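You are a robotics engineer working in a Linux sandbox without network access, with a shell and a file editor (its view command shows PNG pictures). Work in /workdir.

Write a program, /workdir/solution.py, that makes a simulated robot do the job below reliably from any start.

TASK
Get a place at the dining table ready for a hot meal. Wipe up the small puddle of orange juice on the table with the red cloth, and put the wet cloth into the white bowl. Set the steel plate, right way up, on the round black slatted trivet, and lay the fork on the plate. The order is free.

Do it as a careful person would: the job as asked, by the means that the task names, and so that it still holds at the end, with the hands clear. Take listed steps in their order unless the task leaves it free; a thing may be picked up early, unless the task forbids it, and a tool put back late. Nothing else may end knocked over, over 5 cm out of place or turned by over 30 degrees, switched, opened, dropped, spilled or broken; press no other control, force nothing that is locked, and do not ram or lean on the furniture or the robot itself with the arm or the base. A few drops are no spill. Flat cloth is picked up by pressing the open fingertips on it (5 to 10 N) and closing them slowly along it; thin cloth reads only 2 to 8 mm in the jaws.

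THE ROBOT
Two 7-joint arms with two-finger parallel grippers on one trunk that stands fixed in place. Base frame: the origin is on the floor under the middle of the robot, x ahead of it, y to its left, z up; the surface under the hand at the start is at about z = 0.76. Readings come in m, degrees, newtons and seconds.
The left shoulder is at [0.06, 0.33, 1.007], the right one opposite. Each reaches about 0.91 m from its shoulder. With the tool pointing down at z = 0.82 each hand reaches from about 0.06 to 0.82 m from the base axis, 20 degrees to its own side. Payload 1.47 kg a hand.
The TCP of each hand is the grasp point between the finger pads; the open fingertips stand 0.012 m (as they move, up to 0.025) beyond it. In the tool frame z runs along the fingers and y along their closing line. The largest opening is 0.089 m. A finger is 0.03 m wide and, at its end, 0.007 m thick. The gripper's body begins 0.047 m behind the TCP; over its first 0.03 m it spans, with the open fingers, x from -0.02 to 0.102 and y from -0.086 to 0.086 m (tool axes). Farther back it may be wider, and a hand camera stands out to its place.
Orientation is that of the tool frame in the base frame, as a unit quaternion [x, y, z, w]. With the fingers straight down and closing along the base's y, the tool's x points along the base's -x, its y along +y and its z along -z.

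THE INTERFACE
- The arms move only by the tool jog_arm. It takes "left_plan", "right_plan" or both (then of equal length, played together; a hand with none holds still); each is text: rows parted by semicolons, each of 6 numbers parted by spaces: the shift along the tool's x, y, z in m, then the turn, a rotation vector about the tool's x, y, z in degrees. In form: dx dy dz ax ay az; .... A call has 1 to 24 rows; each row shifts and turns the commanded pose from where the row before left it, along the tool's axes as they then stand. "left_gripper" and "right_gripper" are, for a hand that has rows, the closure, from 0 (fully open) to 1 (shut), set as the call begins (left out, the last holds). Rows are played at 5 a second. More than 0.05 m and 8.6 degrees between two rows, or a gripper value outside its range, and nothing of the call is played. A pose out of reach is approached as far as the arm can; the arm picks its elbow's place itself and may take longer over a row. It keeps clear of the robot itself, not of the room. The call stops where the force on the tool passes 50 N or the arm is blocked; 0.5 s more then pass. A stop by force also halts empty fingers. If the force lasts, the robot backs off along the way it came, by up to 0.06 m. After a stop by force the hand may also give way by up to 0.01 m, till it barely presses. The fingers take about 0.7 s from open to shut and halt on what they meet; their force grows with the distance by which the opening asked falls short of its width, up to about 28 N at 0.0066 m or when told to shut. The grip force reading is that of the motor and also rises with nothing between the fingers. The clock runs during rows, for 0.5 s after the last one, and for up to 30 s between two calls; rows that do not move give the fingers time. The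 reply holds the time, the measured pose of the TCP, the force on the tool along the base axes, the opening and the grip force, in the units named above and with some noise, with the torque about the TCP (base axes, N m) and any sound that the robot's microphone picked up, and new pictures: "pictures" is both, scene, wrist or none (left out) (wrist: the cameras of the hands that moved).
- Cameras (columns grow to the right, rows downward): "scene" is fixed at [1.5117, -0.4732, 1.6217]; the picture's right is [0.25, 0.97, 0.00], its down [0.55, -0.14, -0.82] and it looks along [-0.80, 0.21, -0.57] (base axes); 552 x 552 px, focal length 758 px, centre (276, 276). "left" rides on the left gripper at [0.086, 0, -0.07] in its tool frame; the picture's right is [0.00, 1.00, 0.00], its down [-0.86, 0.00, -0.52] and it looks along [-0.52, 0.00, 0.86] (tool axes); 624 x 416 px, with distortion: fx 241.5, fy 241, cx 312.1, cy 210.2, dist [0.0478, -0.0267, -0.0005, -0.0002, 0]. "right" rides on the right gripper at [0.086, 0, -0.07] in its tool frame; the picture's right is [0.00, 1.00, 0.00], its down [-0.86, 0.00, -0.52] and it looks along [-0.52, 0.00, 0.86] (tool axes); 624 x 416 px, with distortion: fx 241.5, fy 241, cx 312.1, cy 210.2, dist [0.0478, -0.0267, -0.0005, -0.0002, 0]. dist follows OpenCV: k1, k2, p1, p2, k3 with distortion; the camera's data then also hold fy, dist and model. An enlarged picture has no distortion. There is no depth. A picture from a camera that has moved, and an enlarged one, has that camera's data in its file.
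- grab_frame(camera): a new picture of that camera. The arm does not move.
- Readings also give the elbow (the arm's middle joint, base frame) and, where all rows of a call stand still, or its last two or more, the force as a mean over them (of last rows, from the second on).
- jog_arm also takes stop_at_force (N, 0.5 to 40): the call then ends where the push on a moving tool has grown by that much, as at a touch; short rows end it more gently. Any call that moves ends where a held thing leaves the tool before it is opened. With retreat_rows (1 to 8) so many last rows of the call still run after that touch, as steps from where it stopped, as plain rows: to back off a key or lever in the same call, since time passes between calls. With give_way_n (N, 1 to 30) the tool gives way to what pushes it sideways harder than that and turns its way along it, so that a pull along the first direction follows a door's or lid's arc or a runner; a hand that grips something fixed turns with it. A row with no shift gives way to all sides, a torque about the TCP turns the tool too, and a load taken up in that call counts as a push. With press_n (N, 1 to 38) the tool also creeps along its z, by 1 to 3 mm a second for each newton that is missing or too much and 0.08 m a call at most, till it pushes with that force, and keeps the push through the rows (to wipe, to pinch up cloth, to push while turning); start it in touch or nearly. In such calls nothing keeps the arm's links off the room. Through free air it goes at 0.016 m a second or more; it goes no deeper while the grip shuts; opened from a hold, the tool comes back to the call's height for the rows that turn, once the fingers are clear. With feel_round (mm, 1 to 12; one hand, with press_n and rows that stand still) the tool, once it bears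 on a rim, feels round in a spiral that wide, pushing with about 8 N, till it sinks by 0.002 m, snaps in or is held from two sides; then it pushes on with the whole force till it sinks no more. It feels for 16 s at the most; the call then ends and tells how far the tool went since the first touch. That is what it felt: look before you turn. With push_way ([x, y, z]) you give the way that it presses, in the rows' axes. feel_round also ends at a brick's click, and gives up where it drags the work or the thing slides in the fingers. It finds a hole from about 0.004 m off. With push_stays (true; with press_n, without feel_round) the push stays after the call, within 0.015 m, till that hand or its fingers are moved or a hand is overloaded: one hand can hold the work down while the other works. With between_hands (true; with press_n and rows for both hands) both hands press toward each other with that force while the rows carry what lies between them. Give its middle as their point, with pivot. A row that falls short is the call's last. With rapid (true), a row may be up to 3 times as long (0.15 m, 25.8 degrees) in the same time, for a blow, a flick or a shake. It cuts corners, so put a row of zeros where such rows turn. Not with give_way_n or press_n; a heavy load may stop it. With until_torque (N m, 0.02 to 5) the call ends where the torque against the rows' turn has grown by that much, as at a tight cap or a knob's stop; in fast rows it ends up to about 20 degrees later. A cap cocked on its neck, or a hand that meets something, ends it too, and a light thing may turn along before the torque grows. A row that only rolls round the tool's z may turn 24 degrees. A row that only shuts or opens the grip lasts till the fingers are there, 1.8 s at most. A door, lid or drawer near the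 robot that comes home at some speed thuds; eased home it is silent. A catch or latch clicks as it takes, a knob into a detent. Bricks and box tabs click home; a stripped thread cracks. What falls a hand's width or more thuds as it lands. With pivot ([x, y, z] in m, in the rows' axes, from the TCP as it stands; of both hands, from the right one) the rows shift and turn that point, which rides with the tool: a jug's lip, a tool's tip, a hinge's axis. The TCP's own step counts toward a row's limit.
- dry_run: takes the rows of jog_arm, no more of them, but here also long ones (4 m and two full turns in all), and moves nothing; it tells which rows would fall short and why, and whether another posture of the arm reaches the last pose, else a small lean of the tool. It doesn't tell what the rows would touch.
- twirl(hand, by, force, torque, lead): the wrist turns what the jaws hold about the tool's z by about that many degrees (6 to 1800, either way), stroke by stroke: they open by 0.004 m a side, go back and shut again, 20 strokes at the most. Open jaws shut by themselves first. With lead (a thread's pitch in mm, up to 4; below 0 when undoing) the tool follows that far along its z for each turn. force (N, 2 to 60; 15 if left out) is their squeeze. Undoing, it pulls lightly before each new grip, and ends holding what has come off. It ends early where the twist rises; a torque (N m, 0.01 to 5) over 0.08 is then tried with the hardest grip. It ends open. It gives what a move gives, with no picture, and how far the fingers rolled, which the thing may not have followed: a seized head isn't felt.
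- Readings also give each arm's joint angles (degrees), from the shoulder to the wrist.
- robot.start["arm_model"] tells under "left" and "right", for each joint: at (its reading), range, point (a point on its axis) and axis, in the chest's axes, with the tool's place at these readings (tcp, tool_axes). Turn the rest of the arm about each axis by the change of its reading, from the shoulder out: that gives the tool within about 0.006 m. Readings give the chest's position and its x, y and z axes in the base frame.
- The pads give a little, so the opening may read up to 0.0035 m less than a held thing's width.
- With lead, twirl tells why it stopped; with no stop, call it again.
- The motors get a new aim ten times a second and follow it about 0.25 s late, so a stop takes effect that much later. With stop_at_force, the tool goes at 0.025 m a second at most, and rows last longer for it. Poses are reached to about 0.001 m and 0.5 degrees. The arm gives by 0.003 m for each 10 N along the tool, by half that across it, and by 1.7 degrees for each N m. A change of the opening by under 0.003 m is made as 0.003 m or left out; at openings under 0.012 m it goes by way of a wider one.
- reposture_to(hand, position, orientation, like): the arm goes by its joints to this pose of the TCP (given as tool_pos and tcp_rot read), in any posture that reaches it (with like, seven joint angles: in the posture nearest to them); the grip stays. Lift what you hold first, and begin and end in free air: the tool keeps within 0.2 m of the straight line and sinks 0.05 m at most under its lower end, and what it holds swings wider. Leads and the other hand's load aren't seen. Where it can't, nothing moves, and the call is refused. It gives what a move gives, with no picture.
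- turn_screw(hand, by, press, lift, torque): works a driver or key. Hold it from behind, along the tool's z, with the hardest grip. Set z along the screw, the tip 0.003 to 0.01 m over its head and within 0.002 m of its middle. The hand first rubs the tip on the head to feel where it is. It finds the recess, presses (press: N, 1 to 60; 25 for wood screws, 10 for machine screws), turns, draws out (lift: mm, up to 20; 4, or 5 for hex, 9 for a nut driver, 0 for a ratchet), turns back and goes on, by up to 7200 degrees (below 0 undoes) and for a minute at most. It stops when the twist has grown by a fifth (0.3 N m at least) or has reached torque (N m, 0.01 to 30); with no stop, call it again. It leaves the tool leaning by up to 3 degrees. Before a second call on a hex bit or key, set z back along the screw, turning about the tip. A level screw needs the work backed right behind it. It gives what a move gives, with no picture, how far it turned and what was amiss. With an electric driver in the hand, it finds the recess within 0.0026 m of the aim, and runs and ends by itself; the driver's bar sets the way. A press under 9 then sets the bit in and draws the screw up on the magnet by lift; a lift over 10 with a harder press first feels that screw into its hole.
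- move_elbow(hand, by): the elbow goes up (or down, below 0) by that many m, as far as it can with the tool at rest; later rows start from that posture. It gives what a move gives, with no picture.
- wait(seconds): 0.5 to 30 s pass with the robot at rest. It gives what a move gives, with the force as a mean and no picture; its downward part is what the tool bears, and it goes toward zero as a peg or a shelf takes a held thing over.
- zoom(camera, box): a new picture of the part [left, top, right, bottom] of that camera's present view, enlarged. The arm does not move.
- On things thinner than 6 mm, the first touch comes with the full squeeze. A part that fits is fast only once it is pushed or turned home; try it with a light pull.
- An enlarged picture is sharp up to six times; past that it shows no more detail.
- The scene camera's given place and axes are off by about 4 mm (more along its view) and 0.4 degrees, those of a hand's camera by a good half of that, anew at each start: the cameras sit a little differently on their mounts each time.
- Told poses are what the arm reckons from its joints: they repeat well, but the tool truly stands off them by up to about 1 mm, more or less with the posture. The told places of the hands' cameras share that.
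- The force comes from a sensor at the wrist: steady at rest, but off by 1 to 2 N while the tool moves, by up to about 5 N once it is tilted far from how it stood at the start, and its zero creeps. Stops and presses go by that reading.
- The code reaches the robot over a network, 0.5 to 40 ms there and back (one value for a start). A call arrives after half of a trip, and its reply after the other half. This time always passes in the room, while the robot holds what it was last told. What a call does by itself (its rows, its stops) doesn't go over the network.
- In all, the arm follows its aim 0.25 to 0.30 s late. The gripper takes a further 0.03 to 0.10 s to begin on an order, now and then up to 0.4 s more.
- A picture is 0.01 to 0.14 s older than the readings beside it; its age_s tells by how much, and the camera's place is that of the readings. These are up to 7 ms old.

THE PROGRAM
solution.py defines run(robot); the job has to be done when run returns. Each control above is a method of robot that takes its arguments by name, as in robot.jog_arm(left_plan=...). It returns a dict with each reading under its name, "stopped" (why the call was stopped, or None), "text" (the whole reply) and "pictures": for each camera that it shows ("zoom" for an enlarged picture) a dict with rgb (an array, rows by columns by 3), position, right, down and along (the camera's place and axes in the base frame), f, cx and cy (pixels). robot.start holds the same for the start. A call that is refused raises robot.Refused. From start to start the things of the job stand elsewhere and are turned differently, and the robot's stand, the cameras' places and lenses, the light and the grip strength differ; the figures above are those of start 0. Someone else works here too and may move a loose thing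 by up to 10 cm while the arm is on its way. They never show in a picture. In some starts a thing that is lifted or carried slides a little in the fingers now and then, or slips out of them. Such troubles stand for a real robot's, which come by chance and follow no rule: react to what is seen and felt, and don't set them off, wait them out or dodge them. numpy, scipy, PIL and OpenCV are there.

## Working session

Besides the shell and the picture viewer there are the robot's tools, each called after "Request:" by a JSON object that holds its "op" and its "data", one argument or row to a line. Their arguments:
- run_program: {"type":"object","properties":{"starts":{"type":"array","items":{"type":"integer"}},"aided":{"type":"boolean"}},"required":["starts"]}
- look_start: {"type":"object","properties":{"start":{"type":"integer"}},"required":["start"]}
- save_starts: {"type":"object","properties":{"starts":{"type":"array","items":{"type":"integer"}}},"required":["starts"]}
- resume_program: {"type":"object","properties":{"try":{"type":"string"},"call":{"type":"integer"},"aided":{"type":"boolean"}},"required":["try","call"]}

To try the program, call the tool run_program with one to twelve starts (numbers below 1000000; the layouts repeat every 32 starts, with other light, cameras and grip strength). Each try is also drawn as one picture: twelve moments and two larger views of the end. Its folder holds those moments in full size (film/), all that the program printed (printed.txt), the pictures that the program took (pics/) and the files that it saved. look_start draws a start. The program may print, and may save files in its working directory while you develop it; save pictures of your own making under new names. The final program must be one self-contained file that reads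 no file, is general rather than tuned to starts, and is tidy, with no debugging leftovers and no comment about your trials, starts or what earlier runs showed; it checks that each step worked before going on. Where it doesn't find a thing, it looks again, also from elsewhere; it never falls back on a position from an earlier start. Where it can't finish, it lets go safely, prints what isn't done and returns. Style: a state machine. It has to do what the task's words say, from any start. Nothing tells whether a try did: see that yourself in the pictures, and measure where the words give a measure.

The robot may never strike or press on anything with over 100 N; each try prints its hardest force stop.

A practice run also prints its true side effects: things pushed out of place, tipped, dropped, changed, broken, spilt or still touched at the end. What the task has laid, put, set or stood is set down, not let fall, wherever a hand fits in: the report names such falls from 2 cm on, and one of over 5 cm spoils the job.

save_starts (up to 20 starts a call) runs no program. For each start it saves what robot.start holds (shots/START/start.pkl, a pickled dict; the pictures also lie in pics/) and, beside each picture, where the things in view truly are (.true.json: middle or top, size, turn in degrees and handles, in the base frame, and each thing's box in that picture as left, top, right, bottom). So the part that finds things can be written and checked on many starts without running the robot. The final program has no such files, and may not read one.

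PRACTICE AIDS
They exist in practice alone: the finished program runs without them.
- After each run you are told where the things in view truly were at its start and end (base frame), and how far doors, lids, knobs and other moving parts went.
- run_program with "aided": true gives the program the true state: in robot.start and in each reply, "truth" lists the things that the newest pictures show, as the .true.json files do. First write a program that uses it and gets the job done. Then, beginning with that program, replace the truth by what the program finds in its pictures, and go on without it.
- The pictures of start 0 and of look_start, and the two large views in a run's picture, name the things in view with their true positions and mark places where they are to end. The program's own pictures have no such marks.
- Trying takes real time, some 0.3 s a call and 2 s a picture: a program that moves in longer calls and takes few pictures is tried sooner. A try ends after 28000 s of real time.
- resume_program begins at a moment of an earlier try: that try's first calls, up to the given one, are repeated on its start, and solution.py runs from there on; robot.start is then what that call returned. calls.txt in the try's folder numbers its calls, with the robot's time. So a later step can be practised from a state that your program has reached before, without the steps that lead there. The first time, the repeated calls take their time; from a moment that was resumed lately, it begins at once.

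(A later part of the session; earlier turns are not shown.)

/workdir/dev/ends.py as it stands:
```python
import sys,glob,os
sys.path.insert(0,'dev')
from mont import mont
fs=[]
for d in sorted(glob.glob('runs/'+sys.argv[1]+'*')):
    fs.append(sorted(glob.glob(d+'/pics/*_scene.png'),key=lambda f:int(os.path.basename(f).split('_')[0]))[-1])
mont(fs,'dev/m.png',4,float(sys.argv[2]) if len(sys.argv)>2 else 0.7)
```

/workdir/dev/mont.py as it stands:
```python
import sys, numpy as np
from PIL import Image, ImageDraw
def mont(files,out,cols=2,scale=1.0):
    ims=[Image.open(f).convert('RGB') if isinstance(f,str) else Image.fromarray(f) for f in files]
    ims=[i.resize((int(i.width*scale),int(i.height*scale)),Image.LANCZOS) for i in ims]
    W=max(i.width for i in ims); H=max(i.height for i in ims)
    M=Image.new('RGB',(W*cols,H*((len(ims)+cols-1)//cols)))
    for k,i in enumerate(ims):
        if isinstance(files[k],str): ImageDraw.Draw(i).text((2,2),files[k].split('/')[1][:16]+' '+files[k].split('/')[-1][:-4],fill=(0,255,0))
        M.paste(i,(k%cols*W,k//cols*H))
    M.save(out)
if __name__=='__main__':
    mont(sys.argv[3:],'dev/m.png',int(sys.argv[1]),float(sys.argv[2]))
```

Request:
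{"op": "run_program", "data": {
  "starts": [446,447,448,449,450,451,452,453,454,455]
}}

```text
start 446: the program ran to its end; ended at 174 s after 143 calls; force stops 0; side effects: none; picture: runs/059_start446/film.png
truly, at the start (base frame, m): red cloth middle [0.677, -0.536, 0.773], its own corners [[0.733, -0.408, 0.763], [0.609, -0.495, 0.766], [0.572, -0.561, 0.783], [0.79, -0.505, 0.781]], 51% lying open; cereal bowl middle [0.396, -0.452, 0.794], turned -135.0 degrees; steel plate middle [0.306, -0.201, 0.774], turned -35.0 degrees; trivet middle [0.523, 0.071, 0.769], turned -135.0 degrees; fork middle [0.54, -0.231, 0.771], turned 34.0 degrees; spoon middle [0.531, -0.708, 0.768], turned 45.0 degrees
truly, at the end (base frame, m): red cloth middle [0.399, -0.446, 0.803], its own corners [[0.38, -0.417, 0.778], [0.363, -0.426, 0.781], [0.35, -0.449, 0.791], [0.426, -0.44, 0.788]], 18% lying open; cereal bowl middle [0.396, -0.452, 0.794], turned -135.0 degrees; steel plate middle [0.523, 0.074, 0.792], turned -41.0 degrees; trivet middle [0.523, 0.071, 0.769], turned -135.0 degrees; fork middle [0.515, 0.069, 0.805], turned 34.0 degrees
   0.0 s  begin
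   9.8 s  survey
   9.8 s  take_plate
  36.2 s  set_plate
  51.4 s  survey
  60.1 s  take_fork
  80.2 s  lay_fork
  94.6 s  survey
 100.2 s  take_cloth
 131.2 s  wipe
 148.6 s  stow_cloth
 154.9 s  release_cloth
 158.3 s  survey
 170.1 s  finish
The place is ready.

start 447: the program ran to its end; ended at 170 s after 148 calls; force stops 0; side effects: none; picture: runs/059_start447/film.png
truly, at the start (base frame, m): red cloth middle [0.908, -0.201, 0.773], its own corners [[0.857, -0.07, 0.763], [0.831, -0.219, 0.766], [0.851, -0.293, 0.783], [0.966, -0.099, 0.781]], 51% lying open; cereal bowl middle [0.65, -0.34, 0.794], turned -90.0 degrees; steel plate middle [0.412, -0.254, 0.774], turned -72.0 degrees; trivet middle [0.37, 0.12, 0.769], turned -90.0 degrees; fork middle [0.775, 0.055, 0.771], turned -150.0 degrees
truly, at the end (base frame, m): red cloth middle [0.65, -0.341, 0.802], its own corners [[0.58, -0.338, 0.838], [0.603, -0.325, 0.82], [0.601, -0.35, 0.787], [0.654, -0.33, 0.776]], 19% lying open; cereal bowl middle [0.65, -0.34, 0.794], turned -90.0 degrees; steel plate middle [0.371, 0.119, 0.792], turned -20.0 degrees; trivet middle [0.37, 0.12, 0.769], turned -90.0 degrees; fork middle [0.364, 0.137, 0.801], turned -74.0 degrees
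   0.0 s  begin
   7.2 s  survey
   7.2 s  take_plate
  32.6 s  set_plate
  46.8 s  survey
  55.0 s  take_fork
  84.7 s  lay_fork
  99.1 s  survey
 104.7 s  take_cloth
 127.6 s  wipe
 144.5 s  stow_cloth
 151.2 s  release_cloth
 155.0 s  survey
 166.2 s  finish
The place is ready.

start 448: the program ran to its end; ended at 156 s after 149 calls; force stops 0; side effects: none; picture: runs/059_start448/film.png
truly, at the start (base frame, m): red cloth middle [0.677, -0.536, 0.773], its own corners [[0.733, -0.408, 0.763], [0.609, -0.495, 0.766], [0.572, -0.561, 0.783], [0.79, -0.505, 0.781]], 51% lying open; cereal bowl middle [0.396, -0.452, 0.794], turned -135.0 degrees; steel plate middle [0.356, -0.151, 0.774], turned -43.0 degrees; trivet middle [0.523, 0.071, 0.769], turned -135.0 degrees; fork middle [0.618, -0.15, 0.771], turned -118.0 degrees
truly, at the end (base frame, m): red cloth middle [0.397, -0.442, 0.801], its own corners [[0.37, -0.408, 0.788], [0.343, -0.435, 0.808], [0.349, -0.443, 0.786], [0.409, -0.389, 0.817]], 19% lying open; cereal bowl middle [0.396, -0.452, 0.794], turned -135.0 degrees; steel plate middle [0.523, 0.074, 0.792], turned -92.0 degrees; trivet middle [0.523, 0.071, 0.769], turned -135.0 degrees; fork middle [0.529, 0.079, 0.805], turned -117.0 degrees
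   0.0 s  begin
   9.7 s  survey
   9.7 s  take_plate
  30.6 s  set_plate
  43.6 s  survey
  48.5 s  take_fork
  72.9 s  lay_fork
  88.3 s  survey
  93.3 s  take_cloth
 114.1 s  wipe
 130.7 s  stow_cloth
 137.0 s  release_cloth
 140.4 s  survey
 151.6 s  finish
The place is ready.

start 449: the program ran to its end; ended at 179 s after 167 calls; force stops 0; side effects: none; picture: runs/059_start449/film.png
truly, at the start (base frame, m): red cloth middle [0.908, -0.151, 0.773], its own corners [[0.857, -0.02, 0.763], [0.831, -0.169, 0.766], [0.851, -0.243, 0.783], [0.966, -0.049, 0.781]], 51% lying open; cereal bowl middle [0.65, -0.29, 0.794], turned -90.0 degrees; steel plate middle [0.405, -0.147, 0.774], turned 126.0 degrees; trivet middle [0.37, 0.17, 0.769], turned -90.0 degrees; fork middle [0.653, 0.099, 0.771], turned 170.0 degrees
truly, at the end (base frame, m): red cloth middle [0.647, -0.3, 0.803], its own corners [[0.657, -0.251, 0.791], [0.59, -0.277, 0.823], [0.605, -0.38, 0.835], [0.641, -0.284, 0.776]], 22% lying open; cereal bowl middle [0.65, -0.29, 0.794], turned -90.0 degrees; steel plate middle [0.373, 0.17, 0.792], turned 127.0 degrees; trivet middle [0.37, 0.17, 0.769], turned -90.0 degrees; fork middle [0.393, 0.174, 0.801], turned -168.0 degrees
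   0.0 s  begin
   7.7 s  survey
   7.7 s  take_plate
  27.4 s  set_plate
  41.6 s  survey
  46.2 s  take_fork
          the fork is not in the grip (0.0000 m)
  64.4 s  let_go
  67.1 s  survey
  72.8 s  take_fork
  92.9 s  lay_fork
 106.9 s  survey
 113.0 s  take_cloth
 136.0 s  wipe
 153.7 s  stow_cloth
 160.4 s  release_cloth
 163.7 s  survey
 174.7 s  finish
The place is ready.

start 450: the program ran to its end; ended at 164 s after 146 calls; force stops 0; side effects: none; picture: runs/059_start450/film.png
truly, at the start (base frame, m): red cloth middle [0.908, -0.151, 0.773], its own corners [[0.857, -0.02, 0.763], [0.831, -0.169, 0.766], [0.851, -0.242, 0.783], [0.966, -0.049, 0.781]], 51% lying open; cereal bowl middle [0.65, -0.29, 0.794], turned -90.0 degrees; steel plate middle [0.426, -0.07, 0.774], turned 174.0 degrees; trivet middle [0.37, 0.17, 0.769], turned -90.0 degrees; fork middle [0.766, 0.142, 0.771], turned -125.0 degrees
truly, at the end (base frame, m): red cloth middle [0.646, -0.296, 0.8], its own corners [[0.623, -0.244, 0.791], [0.592, -0.286, 0.822], [0.603, -0.366, 0.84], [0.637, -0.27, 0.775]], 19% lying open; cereal bowl middle [0.65, -0.29, 0.794], turned -90.0 degrees; steel plate middle [0.373, 0.173, 0.792], turned -171.0 degrees; trivet middle [0.37, 0.17, 0.769], turned -90.0 degrees; fork middle [0.366, 0.189, 0.801], turned -68.0 degrees
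   0.0 s  begin
   7.3 s  survey
   7.3 s  take_plate
  27.9 s  set_plate
  40.6 s  survey
  46.8 s  take_fork
  76.7 s  lay_fork
  92.3 s  survey
  97.7 s  take_cloth
 120.3 s  wipe
 137.8 s  stow_cloth
 144.6 s  release_cloth
 147.9 s  survey
 159.5 s  finish
The place is ready.

start 451: the program ran to its end; ended at 222 s after 197 calls; force stops 0; side effects: none; picture: runs/059_start451/film.png
truly, at the start (base frame, m): red cloth middle [0.908, -0.151, 0.773], its own corners [[0.857, -0.02, 0.763], [0.831, -0.169, 0.766], [0.851, -0.243, 0.783], [0.966, -0.049, 0.781]], 51% lying open; cereal bowl middle [0.65, -0.29, 0.794], turned -90.0 degrees; steel plate middle [0.405, -0.161, 0.774], turned 110.0 degrees; trivet middle [0.37, 0.17, 0.769], turned -90.0 degrees; fork middle [0.67, 0.15, 0.771], turned -90.0 degrees
truly, at the end (base frame, m): red cloth middle [0.651, -0.3, 0.805], its own corners [[0.602, -0.265, 0.814], [0.595, -0.292, 0.809], [0.6, -0.285, 0.803], [0.645, -0.27, 0.772]], 18% lying open; cereal bowl middle [0.65, -0.29, 0.794], turned -90.0 degrees; steel plate middle [0.374, 0.17, 0.792], turned 110.0 degrees; trivet middle [0.37, 0.17, 0.769], turned -90.0 degrees; fork middle [0.375, 0.19, 0.801], turned -87.0 degrees
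   0.0 s  begin
   7.5 s  survey
   7.5 s  take_plate
  27.1 s  set_plate
  41.1 s  survey
  45.5 s  take_fork
          the fork is no longer where it was
  61.6 s  let_go
  64.4 s  survey
  70.4 s  take_fork
          the fork does not sit in the grip as it should
  97.5 s  let_go
 104.3 s  survey
 113.3 s  take_fork
 136.5 s  lay_fork
 151.8 s  survey
 156.0 s  take_cloth
 179.1 s  wipe
 196.4 s  stow_cloth
 202.9 s  release_cloth
 206.2 s  survey
 217.8 s  finish
The place is ready.

start 452: the program ran to its end; ended at 160 s after 148 calls; force stops 0; side effects: none; picture: runs/059_start452/film.png
truly, at the start (base frame, m): red cloth middle [0.908, -0.151, 0.773], its own corners [[0.857, -0.02, 0.763], [0.831, -0.169, 0.766], [0.851, -0.243, 0.783], [0.966, -0.049, 0.781]], 51% lying open; cereal bowl middle [0.65, -0.29, 0.794], turned -90.0 degrees; steel plate middle [0.388, -0.158, 0.774], turned -5.0 degrees; trivet middle [0.37, 0.17, 0.769], turned -90.0 degrees; fork middle [0.594, 0.058, 0.771], turned 178.0 degrees; lid middle [0.749, 0.274, 0.771], turned -44.0 degrees
truly, at the end (base frame, m): red cloth middle [0.652, -0.301, 0.807], its own corners [[0.617, -0.242, 0.799], [0.596, -0.285, 0.807], [0.596, -0.333, 0.836], [0.659, -0.289, 0.775]], 18% lying open; cereal bowl middle [0.65, -0.29, 0.794], turned -90.0 degrees; steel plate middle [0.373, 0.172, 0.792], turned -5.0 degrees; trivet middle [0.37, 0.17, 0.769], turned -90.0 degrees; fork middle [0.394, 0.171, 0.801], turned 178.0 degrees
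   0.0 s  begin
   8.1 s  survey
   8.1 s  take_plate
  28.0 s  set_plate
  41.2 s  survey
  46.3 s  take_fork
  74.2 s  lay_fork
  88.2 s  survey
  94.8 s  take_cloth
 117.2 s  wipe
 134.7 s  stow_cloth
 141.2 s  release_cloth
 144.6 s  survey
 155.9 s  finish
The place is ready.

start 453: the program ran to its end; ended at 188 s after 166 calls; force stops 0; side effects: none; picture: runs/059_start453/film.png
truly, at the start (base frame, m): red cloth middle [0.677, -0.536, 0.773], its own corners [[0.733, -0.408, 0.763], [0.609, -0.495, 0.766], [0.572, -0.561, 0.783], [0.79, -0.505, 0.781]], 51% lying open; cereal bowl middle [0.396, -0.452, 0.794], turned -135.0 degrees; steel plate middle [0.347, -0.12, 0.774], turned -135.0 degrees; trivet middle [0.523, 0.071, 0.769], turned -135.0 degrees; fork middle [0.526, -0.16, 0.771], turned -139.0 degrees; spoon middle [0.531, -0.708, 0.768], turned 45.0 degrees
truly, at the end (base frame, m): red cloth middle [0.393, -0.44, 0.805], its own corners [[0.382, -0.402, 0.788], [0.313, -0.394, 0.813], [0.337, -0.44, 0.805], [0.411, -0.441, 0.778]], 21% lying open; cereal bowl middle [0.396, -0.452, 0.794], turned -135.0 degrees; steel plate middle [0.52, 0.083, 0.792], turned 165.0 degrees; trivet middle [0.523, 0.071, 0.769], turned -135.0 degrees; fork middle [0.534, 0.095, 0.801], turned -138.0 degrees
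   0.0 s  begin
  10.8 s  survey
  10.8 s  take_plate
  37.2 s  set_plate
  48.4 s  survey
  57.0 s  take_fork
          the fork does not sit in the grip as it should
  75.2 s  let_go
  78.0 s  survey
  83.1 s  take_fork
 102.3 s  lay_fork
 117.9 s  survey
 124.9 s  take_cloth
 145.1 s  wipe
 162.3 s  stow_cloth
 168.7 s  release_cloth
 172.0 s  survey
 183.6 s  finish
The place is ready.

start 454: the program ran to its end; ended at 202 s after 174 calls; force stops 0; side effects: none; picture: runs/059_start454/film.png
truly, at the start (base frame, m): red cloth middle [0.908, -0.201, 0.773], its own corners [[0.857, -0.07, 0.763], [0.831, -0.219, 0.766], [0.851, -0.293, 0.783], [0.966, -0.099, 0.781]], 51% lying open; cereal bowl middle [0.65, -0.34, 0.794], turned -90.0 degrees; steel plate middle [0.414, -0.243, 0.774], turned 172.0 degrees; trivet middle [0.37, 0.12, 0.769], turned -90.0 degrees; fork middle [0.619, 0.047, 0.771], turned -171.0 degrees
truly, at the end (base frame, m): red cloth middle [0.648, -0.345, 0.801], its own corners [[0.581, -0.338, 0.838], [0.6, -0.331, 0.83], [0.602, -0.352, 0.788], [0.642, -0.329, 0.778]], 18% lying open; cereal bowl middle [0.65, -0.34, 0.794], turned -90.0 degrees; steel plate middle [0.372, 0.123, 0.792], turned -142.0 degrees; trivet middle [0.37, 0.12, 0.769], turned -90.0 degrees; fork middle [0.39, 0.126, 0.801], turned -170.0 degrees
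   0.0 s  begin
   7.9 s  survey
   7.9 s  take_plate
  33.8 s  set_plate
  48.0 s  survey
  56.3 s  take_fork
          the left arm was stopped in row 6 (left hand): the held thing left the tool; the commanded pose is now the measured one
  84.2 s  let_go
  86.9 s  survey
  92.3 s  take_fork
 118.2 s  lay_fork
 132.0 s  survey
 138.2 s  take_cloth
 159.0 s  wipe
 175.8 s  stow_cloth
 182.4 s  release_cloth
 185.9 s  survey
 197.5 s  finish
The place is ready.

start 455: the program ran to its end; ended at 153 s after 147 calls; force stops 0; side effects: none; picture: runs/059_start455/film.png
truly, at the start (base frame, m): red cloth middle [0.908, -0.101, 0.773], its own corners [[0.857, 0.03, 0.763], [0.831, -0.119, 0.766], [0.851, -0.193, 0.783], [0.966, 0.001, 0.781]], 51% lying open; cereal bowl middle [0.65, -0.24, 0.794], turned -90.0 degrees; steel plate middle [0.413, -0.126, 0.774], turned -132.0 degrees; trivet middle [0.37, 0.22, 0.769], turned -90.0 degrees; fork middle [0.572, 0.168, 0.771], turned -13.0 degrees
truly, at the end (base frame, m): red cloth middle [0.65, -0.245, 0.804], its own corners [[0.59, -0.223, 0.815], [0.6, -0.226, 0.799], [0.588, -0.286, 0.846], [0.646, -0.231, 0.775]], 20% lying open; cereal bowl middle [0.65, -0.24, 0.794], turned -90.0 degrees; steel plate middle [0.375, 0.215, 0.792], turned -132.0 degrees; trivet middle [0.37, 0.22, 0.769], turned -90.0 degrees; fork middle [0.355, 0.22, 0.801], turned -13.0 degrees
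   0.0 s  begin
   6.9 s  survey
   6.9 s  take_plate
  26.3 s  set_plate
  40.3 s  survey
  46.9 s  take_fork
  66.1 s  lay_fork
  81.5 s  survey
  86.7 s  take_cloth
 109.2 s  wipe
 127.0 s  stow_cloth
 133.9 s  release_cloth
 137.2 s  survey
 148.8 s  finish
The place is ready.
```

```bash
cd /workdir && python3 dev/mont.py 2 0.8 runs/058_start440/film.png runs/058_start443/film.png; cut -c1-110 runs/058_start443/calls.txt | sed -n 14,50p
```

```text
14 14.8 s grab_frame
15 14.9 s grab_frame
16 14.9 s grab_frame
17 18.5 s jog_arm
18 20.6 s jog_arm
19 21.8 s jog_arm
20 23.2 s jog_arm
21 26.1 s jog_arm
22 26.2 s grab_frame
23 26.2 s grab_frame
24 26.3 s grab_frame
25 29.0 s jog_arm
26 29.0 s grab_frame
27 29.1 s grab_frame
28 29.1 s grab_frame
29 32.8 s jog_arm
30 32.9 s grab_frame
31 32.9 s grab_frame
32 32.9 s grab_frame
33 34.9 s jog_arm
34 40.1 s jog_arm
35 41.2 s jog_arm
36 42.8 s jog_arm
37 45.0 s jog_arm
38 46.5 s reposture_to
39 47.8 s jog_arm
40 47.8 s grab_frame
41 47.9 s grab_frame
42 47.9 s grab_frame
43 48.0 s zoom
44 48.0 s zoom
45 48.1 s zoom
46 49.2 s zoom
47 52.7 s reposture_to
48 54.4 s jog_arm
49 54.5 s grab_frame
50 54.5 s grab_frame
```

View /workdir/dev/m.png

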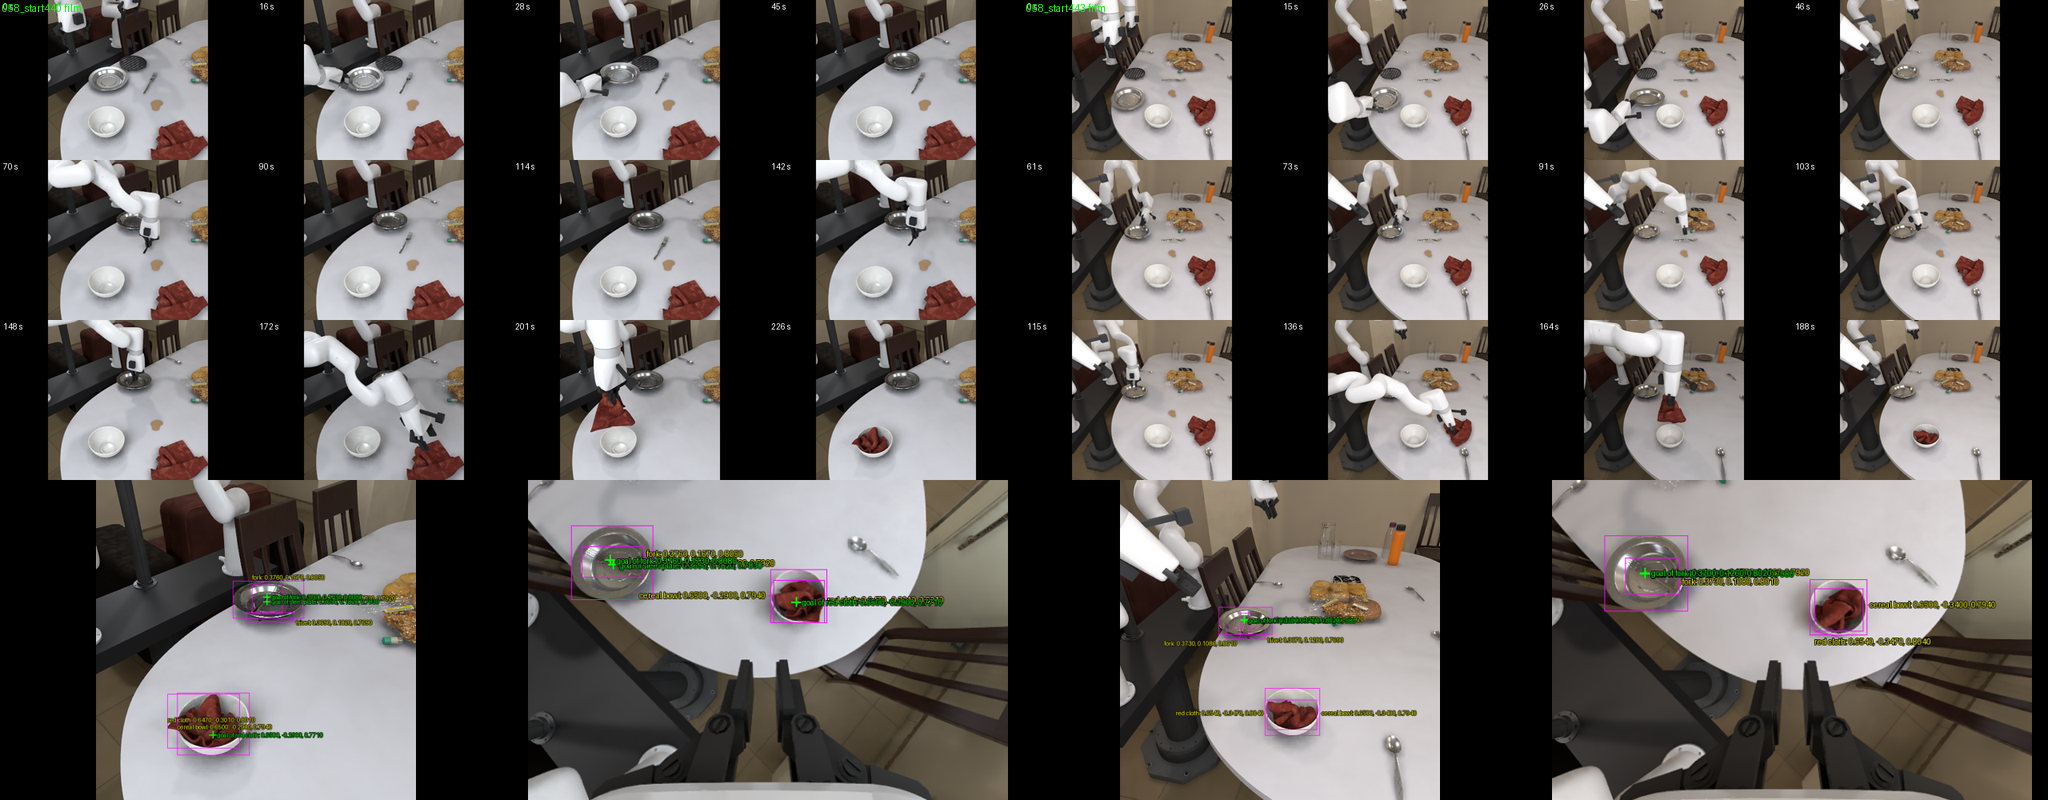

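```bash
cd /workdir && md5sum solution.py dev/final_7.py && python3 dev/ends.py 058 && cp dev/m.png dev/m058.png && python3 dev/ends.py 059 && cp dev/m.png dev/m059.png && ls dev/m05*.png
```

```text
19fc20af6474747615e0c67ed21ee520  solution.py
19fc20af6474747615e0c67ed21ee520  dev/final_7.py
dev/m058.png
dev/m059.png
```

View /workdir/dev/m058.png

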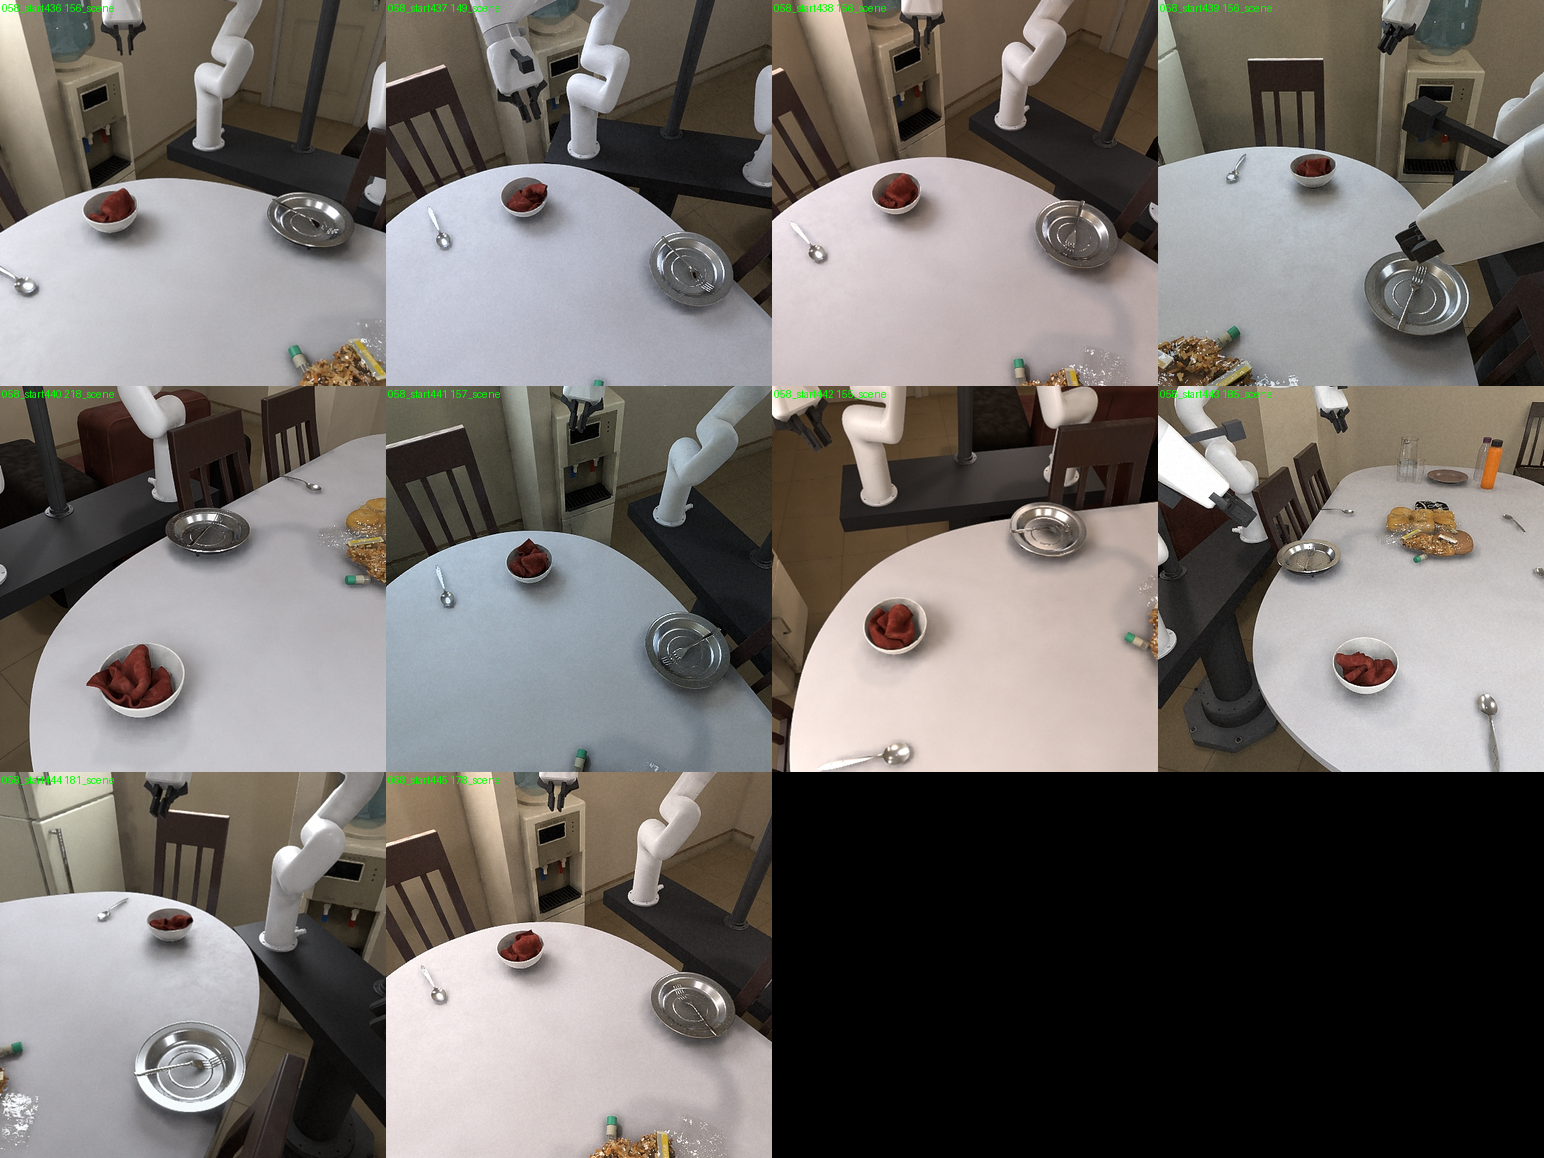

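View /workdir/dev/m059.png

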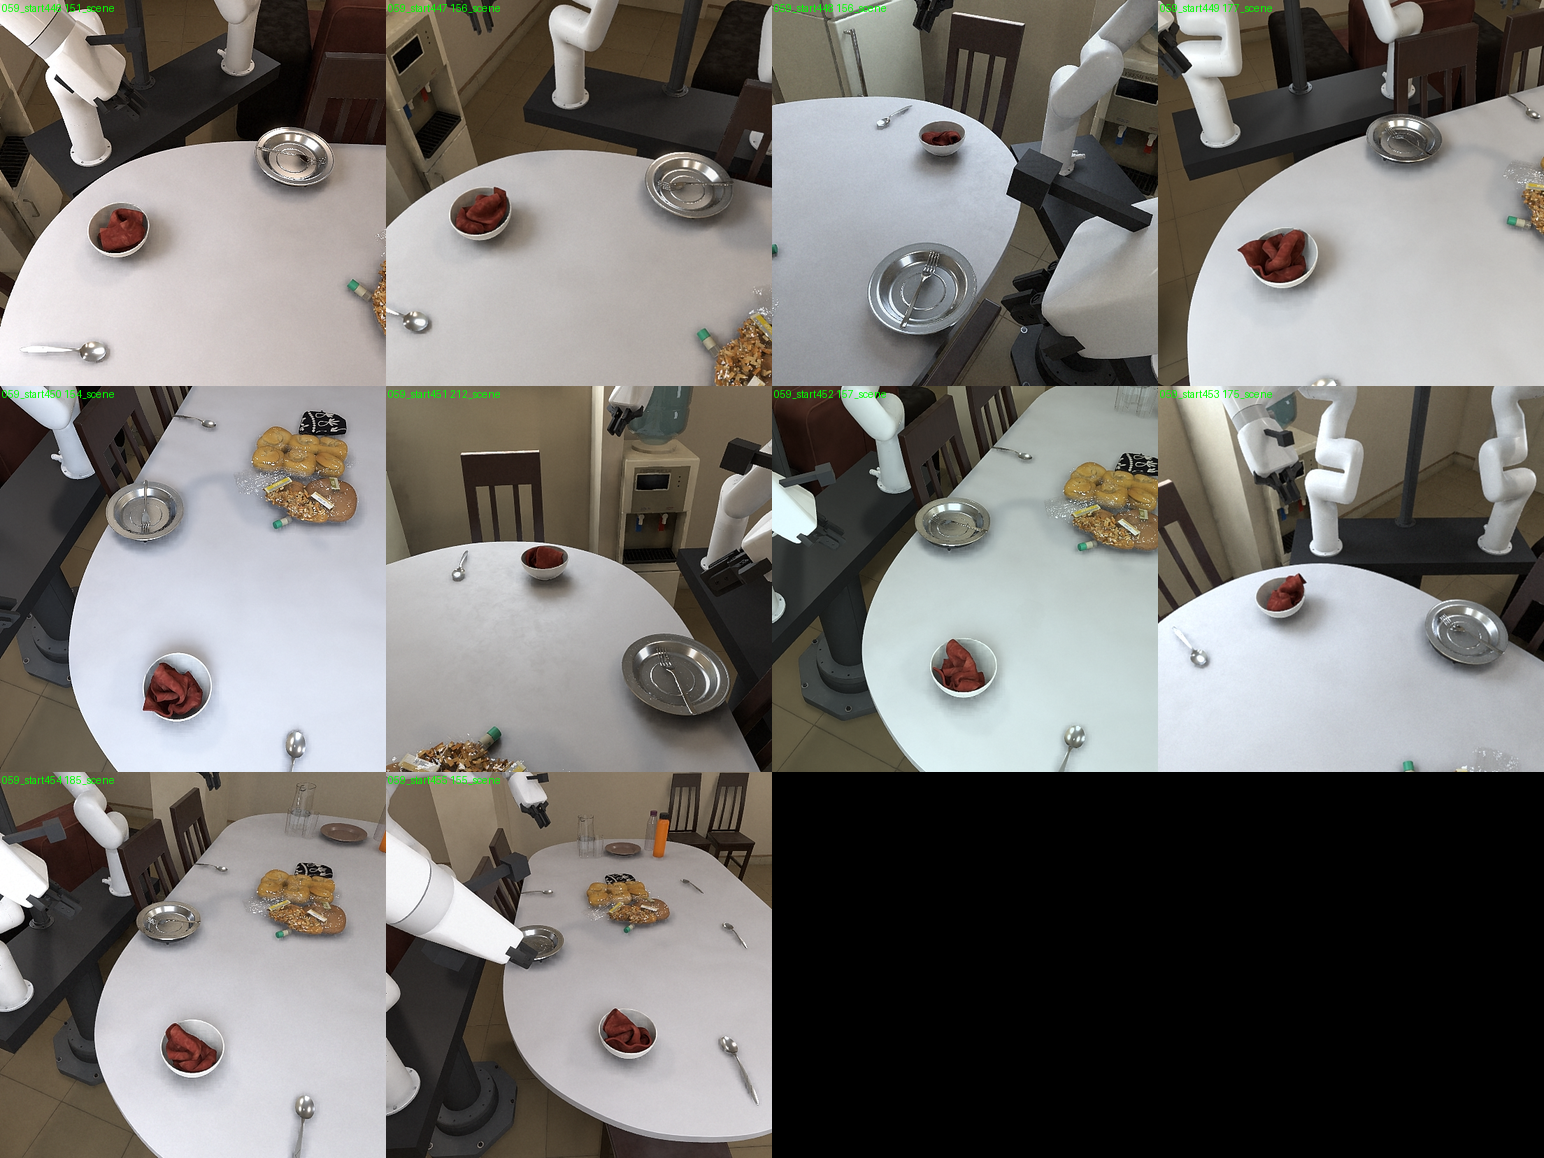

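```bash
cd /workdir && python3 -m py_compile solution.py && echo compiled; echo "--- file reads / debug / truth:"; grep -nE "open\(|pickle|imwrite|\.save\(|truth|start [0-9]|trial|debug|DEBUG" solution.py; echo "--- imports:"; grep -nE "^(import|from) " solution.py; d=$(ls -d */05[789]_start* 2>/dev/null || ls -d 05[789]_start*); echo "--- tries: $(echo "$d" | wc -l)"; for t in $d; do echo "== $t"; cat $t/printed.txt | cut -c1-160; done | head -230; ls $(echo "$d" | tail -1) $(echo "$d" | tail -1)/film
```

```text
compiled
--- file reads / debug / truth:
495:def fit_outline(view, outline, trials, jitter):
496:    """Starting from trial parameters, those at which `outline` best meets edges, and a score."""
499:        votes, seen = outline_match(view, outline(trials), blur)
501:        best, score = trials[order[0]], votes[order[0]] / (0.1 + seen)
502:        trials = np.repeat(trials[order[:20]], 50, axis=0)
503:        trials[1:] += jitter * random.normal(size=trials[1:].shape)
520:def consensus(views, outline, trials, jitter):
526:    fits, weights = [np.r_[trials[0], 0.0]], [1e-6]
527:    first = outline(trials[:1])[0]
531:            fits.append(np.r_[fit_outline(view, outline, trials, jitter)])
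584:    def outlines(trials):
585:        tilt = np.radians(trials[:, 3:])[..., None]
587:        return trials[:, None, :3] + rim + beyond[:, None] * sag
589:    trials = scattered(np.r_[centre, 8.0], np.array([0.03, 0.03, 0.003, 20.0]), 8000)
590:    best, score = consensus(views, outlines, trials, np.array([0.003, 0.003, 0.001, 1.5]))
704:    trials = np.vstack([scattered(np.r_[p[:2], angle], np.array(spread), 3000) for p in places])
706:                              trials, np.array([0.002, 0.002, 1.0]))
1465:def pinches_in_the_open(scene, hand):
--- imports:
8:import copy
9:from collections import Counter, namedtuple
10:from contextlib import suppress
11:from itertools import cycle, product, starmap
13:import cv2
14:import numpy as np
15:from scipy import ndimage, signal
16:from scipy.spatial.transform import Rotation as Rot
--- tries: 32
== runs/057_start424
   0.0 s  begin
   7.5 s  survey
   7.5 s  take_plate
  26.4 s  set_plate
  39.4 s  survey
  45.8 s  take_fork
  68.3 s  lay_fork
  81.4 s  survey
  85.9 s  take_cloth
 112.9 s  wipe
 130.9 s  stow_cloth
 138.1 s  release_cloth
 141.4 s  survey
 152.6 s  finish
The place is ready.
== runs/057_start425
   0.0 s  begin
   7.4 s  survey
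   7.4 s  take_plate
          the plate is not in the grip (0.0000 m)
  24.3 s  let_go
  27.1 s  survey
  31.9 s  take_plate
  54.1 s  set_plate
  68.3 s  survey
  76.8 s  take_fork
  97.7 s  lay_fork
 113.1 s  survey
 117.9 s  take_cloth
 141.5 s  wipe
 159.8 s  stow_cloth
 167.6 s  release_cloth
 171.0 s  survey
 181.7 s  finish
The place is ready.
== runs/057_start426
   0.0 s  begin
   8.2 s  survey
   8.2 s  take_plate
  31.5 s  set_plate
  44.9 s  survey
  53.6 s  take_fork
  77.6 s  lay_fork
  91.6 s  survey
  97.5 s  take_cloth
 119.0 s  wipe
 136.3 s  stow_cloth
 143.4 s  release_cloth
 146.8 s  survey
 158.2 s  finish
The place is ready.
== runs/057_start427
   0.0 s  begin
   8.7 s  survey
   8.7 s  take_plate
  28.5 s  set_plate
  42.6 s  survey
  48.7 s  take_fork
  69.2 s  lay_fork
  83.5 s  survey
  89.2 s  take_cloth
 114.5 s  wipe
 132.6 s  stow_cloth
 140.2 s  release_cloth
 143.6 s  survey
 154.7 s  finish
The place is ready.
== runs/057_start428
   0.0 s  begin
   6.7 s  survey
   6.7 s  take_plate
  26.6 s  set_plate
  40.1 s  survey
  46.4 s  take_fork
  69.4 s  lay_fork
  84.7 s  survey
  89.4 s  take_cloth
 115.5 s  wipe
 132.9 s  stow_cloth
 139.7 s  release_cloth
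 143.1 s  survey
 154.5 s  finish
The place is ready.
== runs/057_start429
   0.0 s  begin
   7.4 s  survey
   7.4 s  take_plate
  30.1 s  set_plate
  43.0 s  survey
  50.7 s  take_fork
  75.0 s  lay_fork
  88.1 s  survey
  92.4 s  take_cloth
 113.6 s  wipe
 130.6 s  stow_cloth
 137.1 s  release_cloth
 140.5 s  survey
 151.0 s  finish
The place is ready.
== runs/057_start430
   0.0 s  begin
   7.2 s  survey
   7.2 s  take_plate
  26.6 s  set_plate
  39.2 s  survey
  44.1 s  take_fork
  67.3 s  lay_fork
  82.4 s  survey
  87.1 s  take_cloth
 109.3 s  wipe
 127.3 s  stow_cloth
 134.4 s  release_cloth
 137.6 s  survey
 149.3 s  finish
The place is ready.
== runs/057_start431
   0.0 s  begin
   7.8 s  survey
   7.8 s  take_plate
  32.3 s  set_plate
  45.9 s  survey
  54.0 s  take_fork
  80.0 s  lay_fork
  95.4 s  survey
 100.4 s  take_cloth
 121.2 s  wipe
 138.5 s  stow_cloth
 146.5 s  release_cloth
 150.7 s  survey
 162.4 s  finish
The place is ready.
== runs/057_start432
   0.0 s  begin
  10.6 s  survey
  10.6 s  take_plate
  31.2 s  set_plate
  43.7 s  survey
  48.5 s  take_fork
          the fork is no longer where it was
  65.2 s  let_go
  68.1 s  survey
  73.5 s  take_fork
  96.6 s  lay_fork
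 109.9 s  survey
 115.0 s  take_cloth
 138.8 s  wipe
 157.4 s  stow_cloth
 164.9 s  release_cloth
 168.3 s  survey
 179.4 s  finish
The place is ready.
== runs/057_start433
   0.0 s  begin
   7.8 s  survey
   7.8 s  take_plate
  29.3 s  set_plate
  43.6 s  survey
  50.5 s  take_fork
  57.1 s  drag_fork
  81.2 s  survey
  86.8 s  take_fork
 108.9 s  lay_fork
 124.6 s  survey
 130.0 s  take_cloth
 154.0 s  wipe
 171.4 s  stow_cloth
 178.3 s  release_cloth
 181.6 s  survey
 193.3 s  finish
The place is ready.
== runs/057_start434
   0.0 s  begin
   9.9 s  survey
   9.9 s  take_plate
  31.5 s  set_plate
  44.4 s  survey
  51.7 s  take_fork
  74.4 s  lay_fork
  88.1 s  survey
  93.5 s  take_cloth
 114.5 s  wipe
 131.7 s  stow_cloth
 137.8 s  release_cloth
 141.2 s  survey
 152.7 s  finish
The place is ready.
== runs/057_start435
   0.0 s  begin
   7.0 s  survey
   7.0 s  take_plate
  27.0 s  set_plate
  40.6 s  survey
  46.5 s  take_fork
  68.9 s  lay_fork
  84.9 s  survey
  92.5 s  take_cloth
 114.6 s  wipe
 131.6 s  stow_cloth
 138.2 s  release_cloth
 141.5 s  survey
 152.1 s  finish
The place is ready.
== runs/058_start436
   0.0 s  begin
   8.5 s  survey
   8.5 s  take_plate
  27.6 s  set_plate
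  41.7 s  survey
  46.7 s  take_fork
  73.4 s  lay_fork
  87.0 s  survey
  91.8 s  take_cloth
 115.3 s  wipe
 133.0 s  stow_cloth
 140.0 s  release_cloth
 143.8 s  survey
 155.1 s  finish
The place is ready.
== runs/058_start437
   0.0 s  begin
   9.0 s  survey
   9.0 s  take_plate
  30.6 s  set_plate
  43.2 s  survey
  47.7 s  take_fork
  66.8 s  lay_fork
  80.2 s  survey
  85.5 s  take_cloth
 106.2 s  wipe
runs/059_start455:
calls.txt
film
film.png
pics
printed.txt
solution.py

runs/059_start455/film:
00_0s.png
01_9s.png
02_26s.png
03_33s.png
04_52s.png
05_67s.png
06_74s.png
07_87s.png
08_101s.png
09_121s.png
10_137s.png
11_153s.png
```

```bash
cd /workdir && for t in runs/05[789]_start*; do n=$(grep -cE "^ {10}[a-z]" $t/printed.txt); p=$(grep -c "set_plate" $t/printed.txt); if [ $n -gt 0 ] || [ $p -gt 1 ]; then echo "== $t (set_plate x$p)"; grep -E "^ {10}[a-z]" $t/printed.txt; fi; done; echo; grep -l "The place is ready" runs/05[789]_start*/printed.txt | wc -l; md5sum runs/05[789]_start*/solution.py | cut -d' ' -f1 | sort | uniq -c; echo; cat runs/059_start454/printed.txt
```

```text
== runs/057_start425 (set_plate x1)
          the plate is not in the grip (0.0000 m)
== runs/057_start432 (set_plate x1)
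          the fork is no longer where it was
== runs/058_start440 (set_plate x1)
          the fork does not sit in the grip as it should
          the fork does not sit in the grip as it should
== runs/058_start443 (set_plate x2)
== runs/058_start444 (set_plate x1)
          the fork is not in the grip (0.0000 m)
== runs/058_start445 (set_plate x1)
          the fork is no longer where it was
== runs/059_start449 (set_plate x1)
          the fork is not in the grip (0.0000 m)
== runs/059_start451 (set_plate x1)
          the fork is no longer where it was
          the fork does not sit in the grip as it should
== runs/059_start453 (set_plate x1)
          the fork does not sit in the grip as it should
== runs/059_start454 (set_plate x1)
          the left arm was stopped in row 6 (left hand): the held thing left the tool; the commanded pose is now the measured one

32
     32 19fc20af6474747615e0c67ed21ee520

   0.0 s  begin
   7.9 s  survey
   7.9 s  take_plate
  33.8 s  set_plate
  48.0 s  survey
  56.3 s  take_fork
          the left arm was stopped in row 6 (left hand): the held thing left the tool; the commanded pose is now the measured one
  84.2 s  let_go
  86.9 s  survey
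  92.3 s  take_fork
 118.2 s  lay_fork
 132.0 s  survey
 138.2 s  take_cloth
 159.0 s  wipe
 175.8 s  stow_cloth
 182.4 s  release_cloth
 185.9 s  survey
 197.5 s  finish
The place is ready.
```

View /workdir/runs/059_start455/film.png

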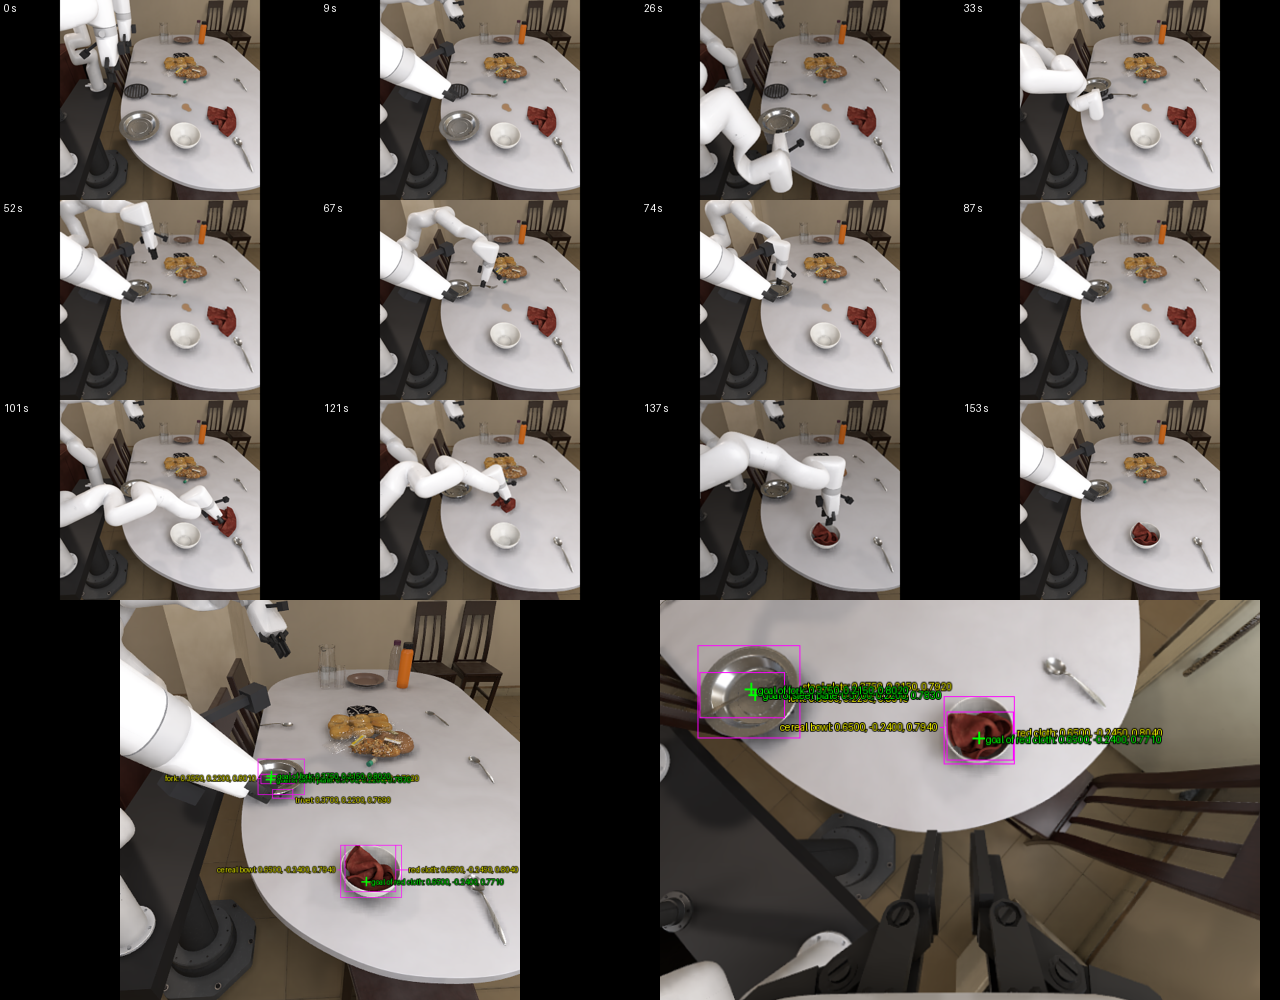

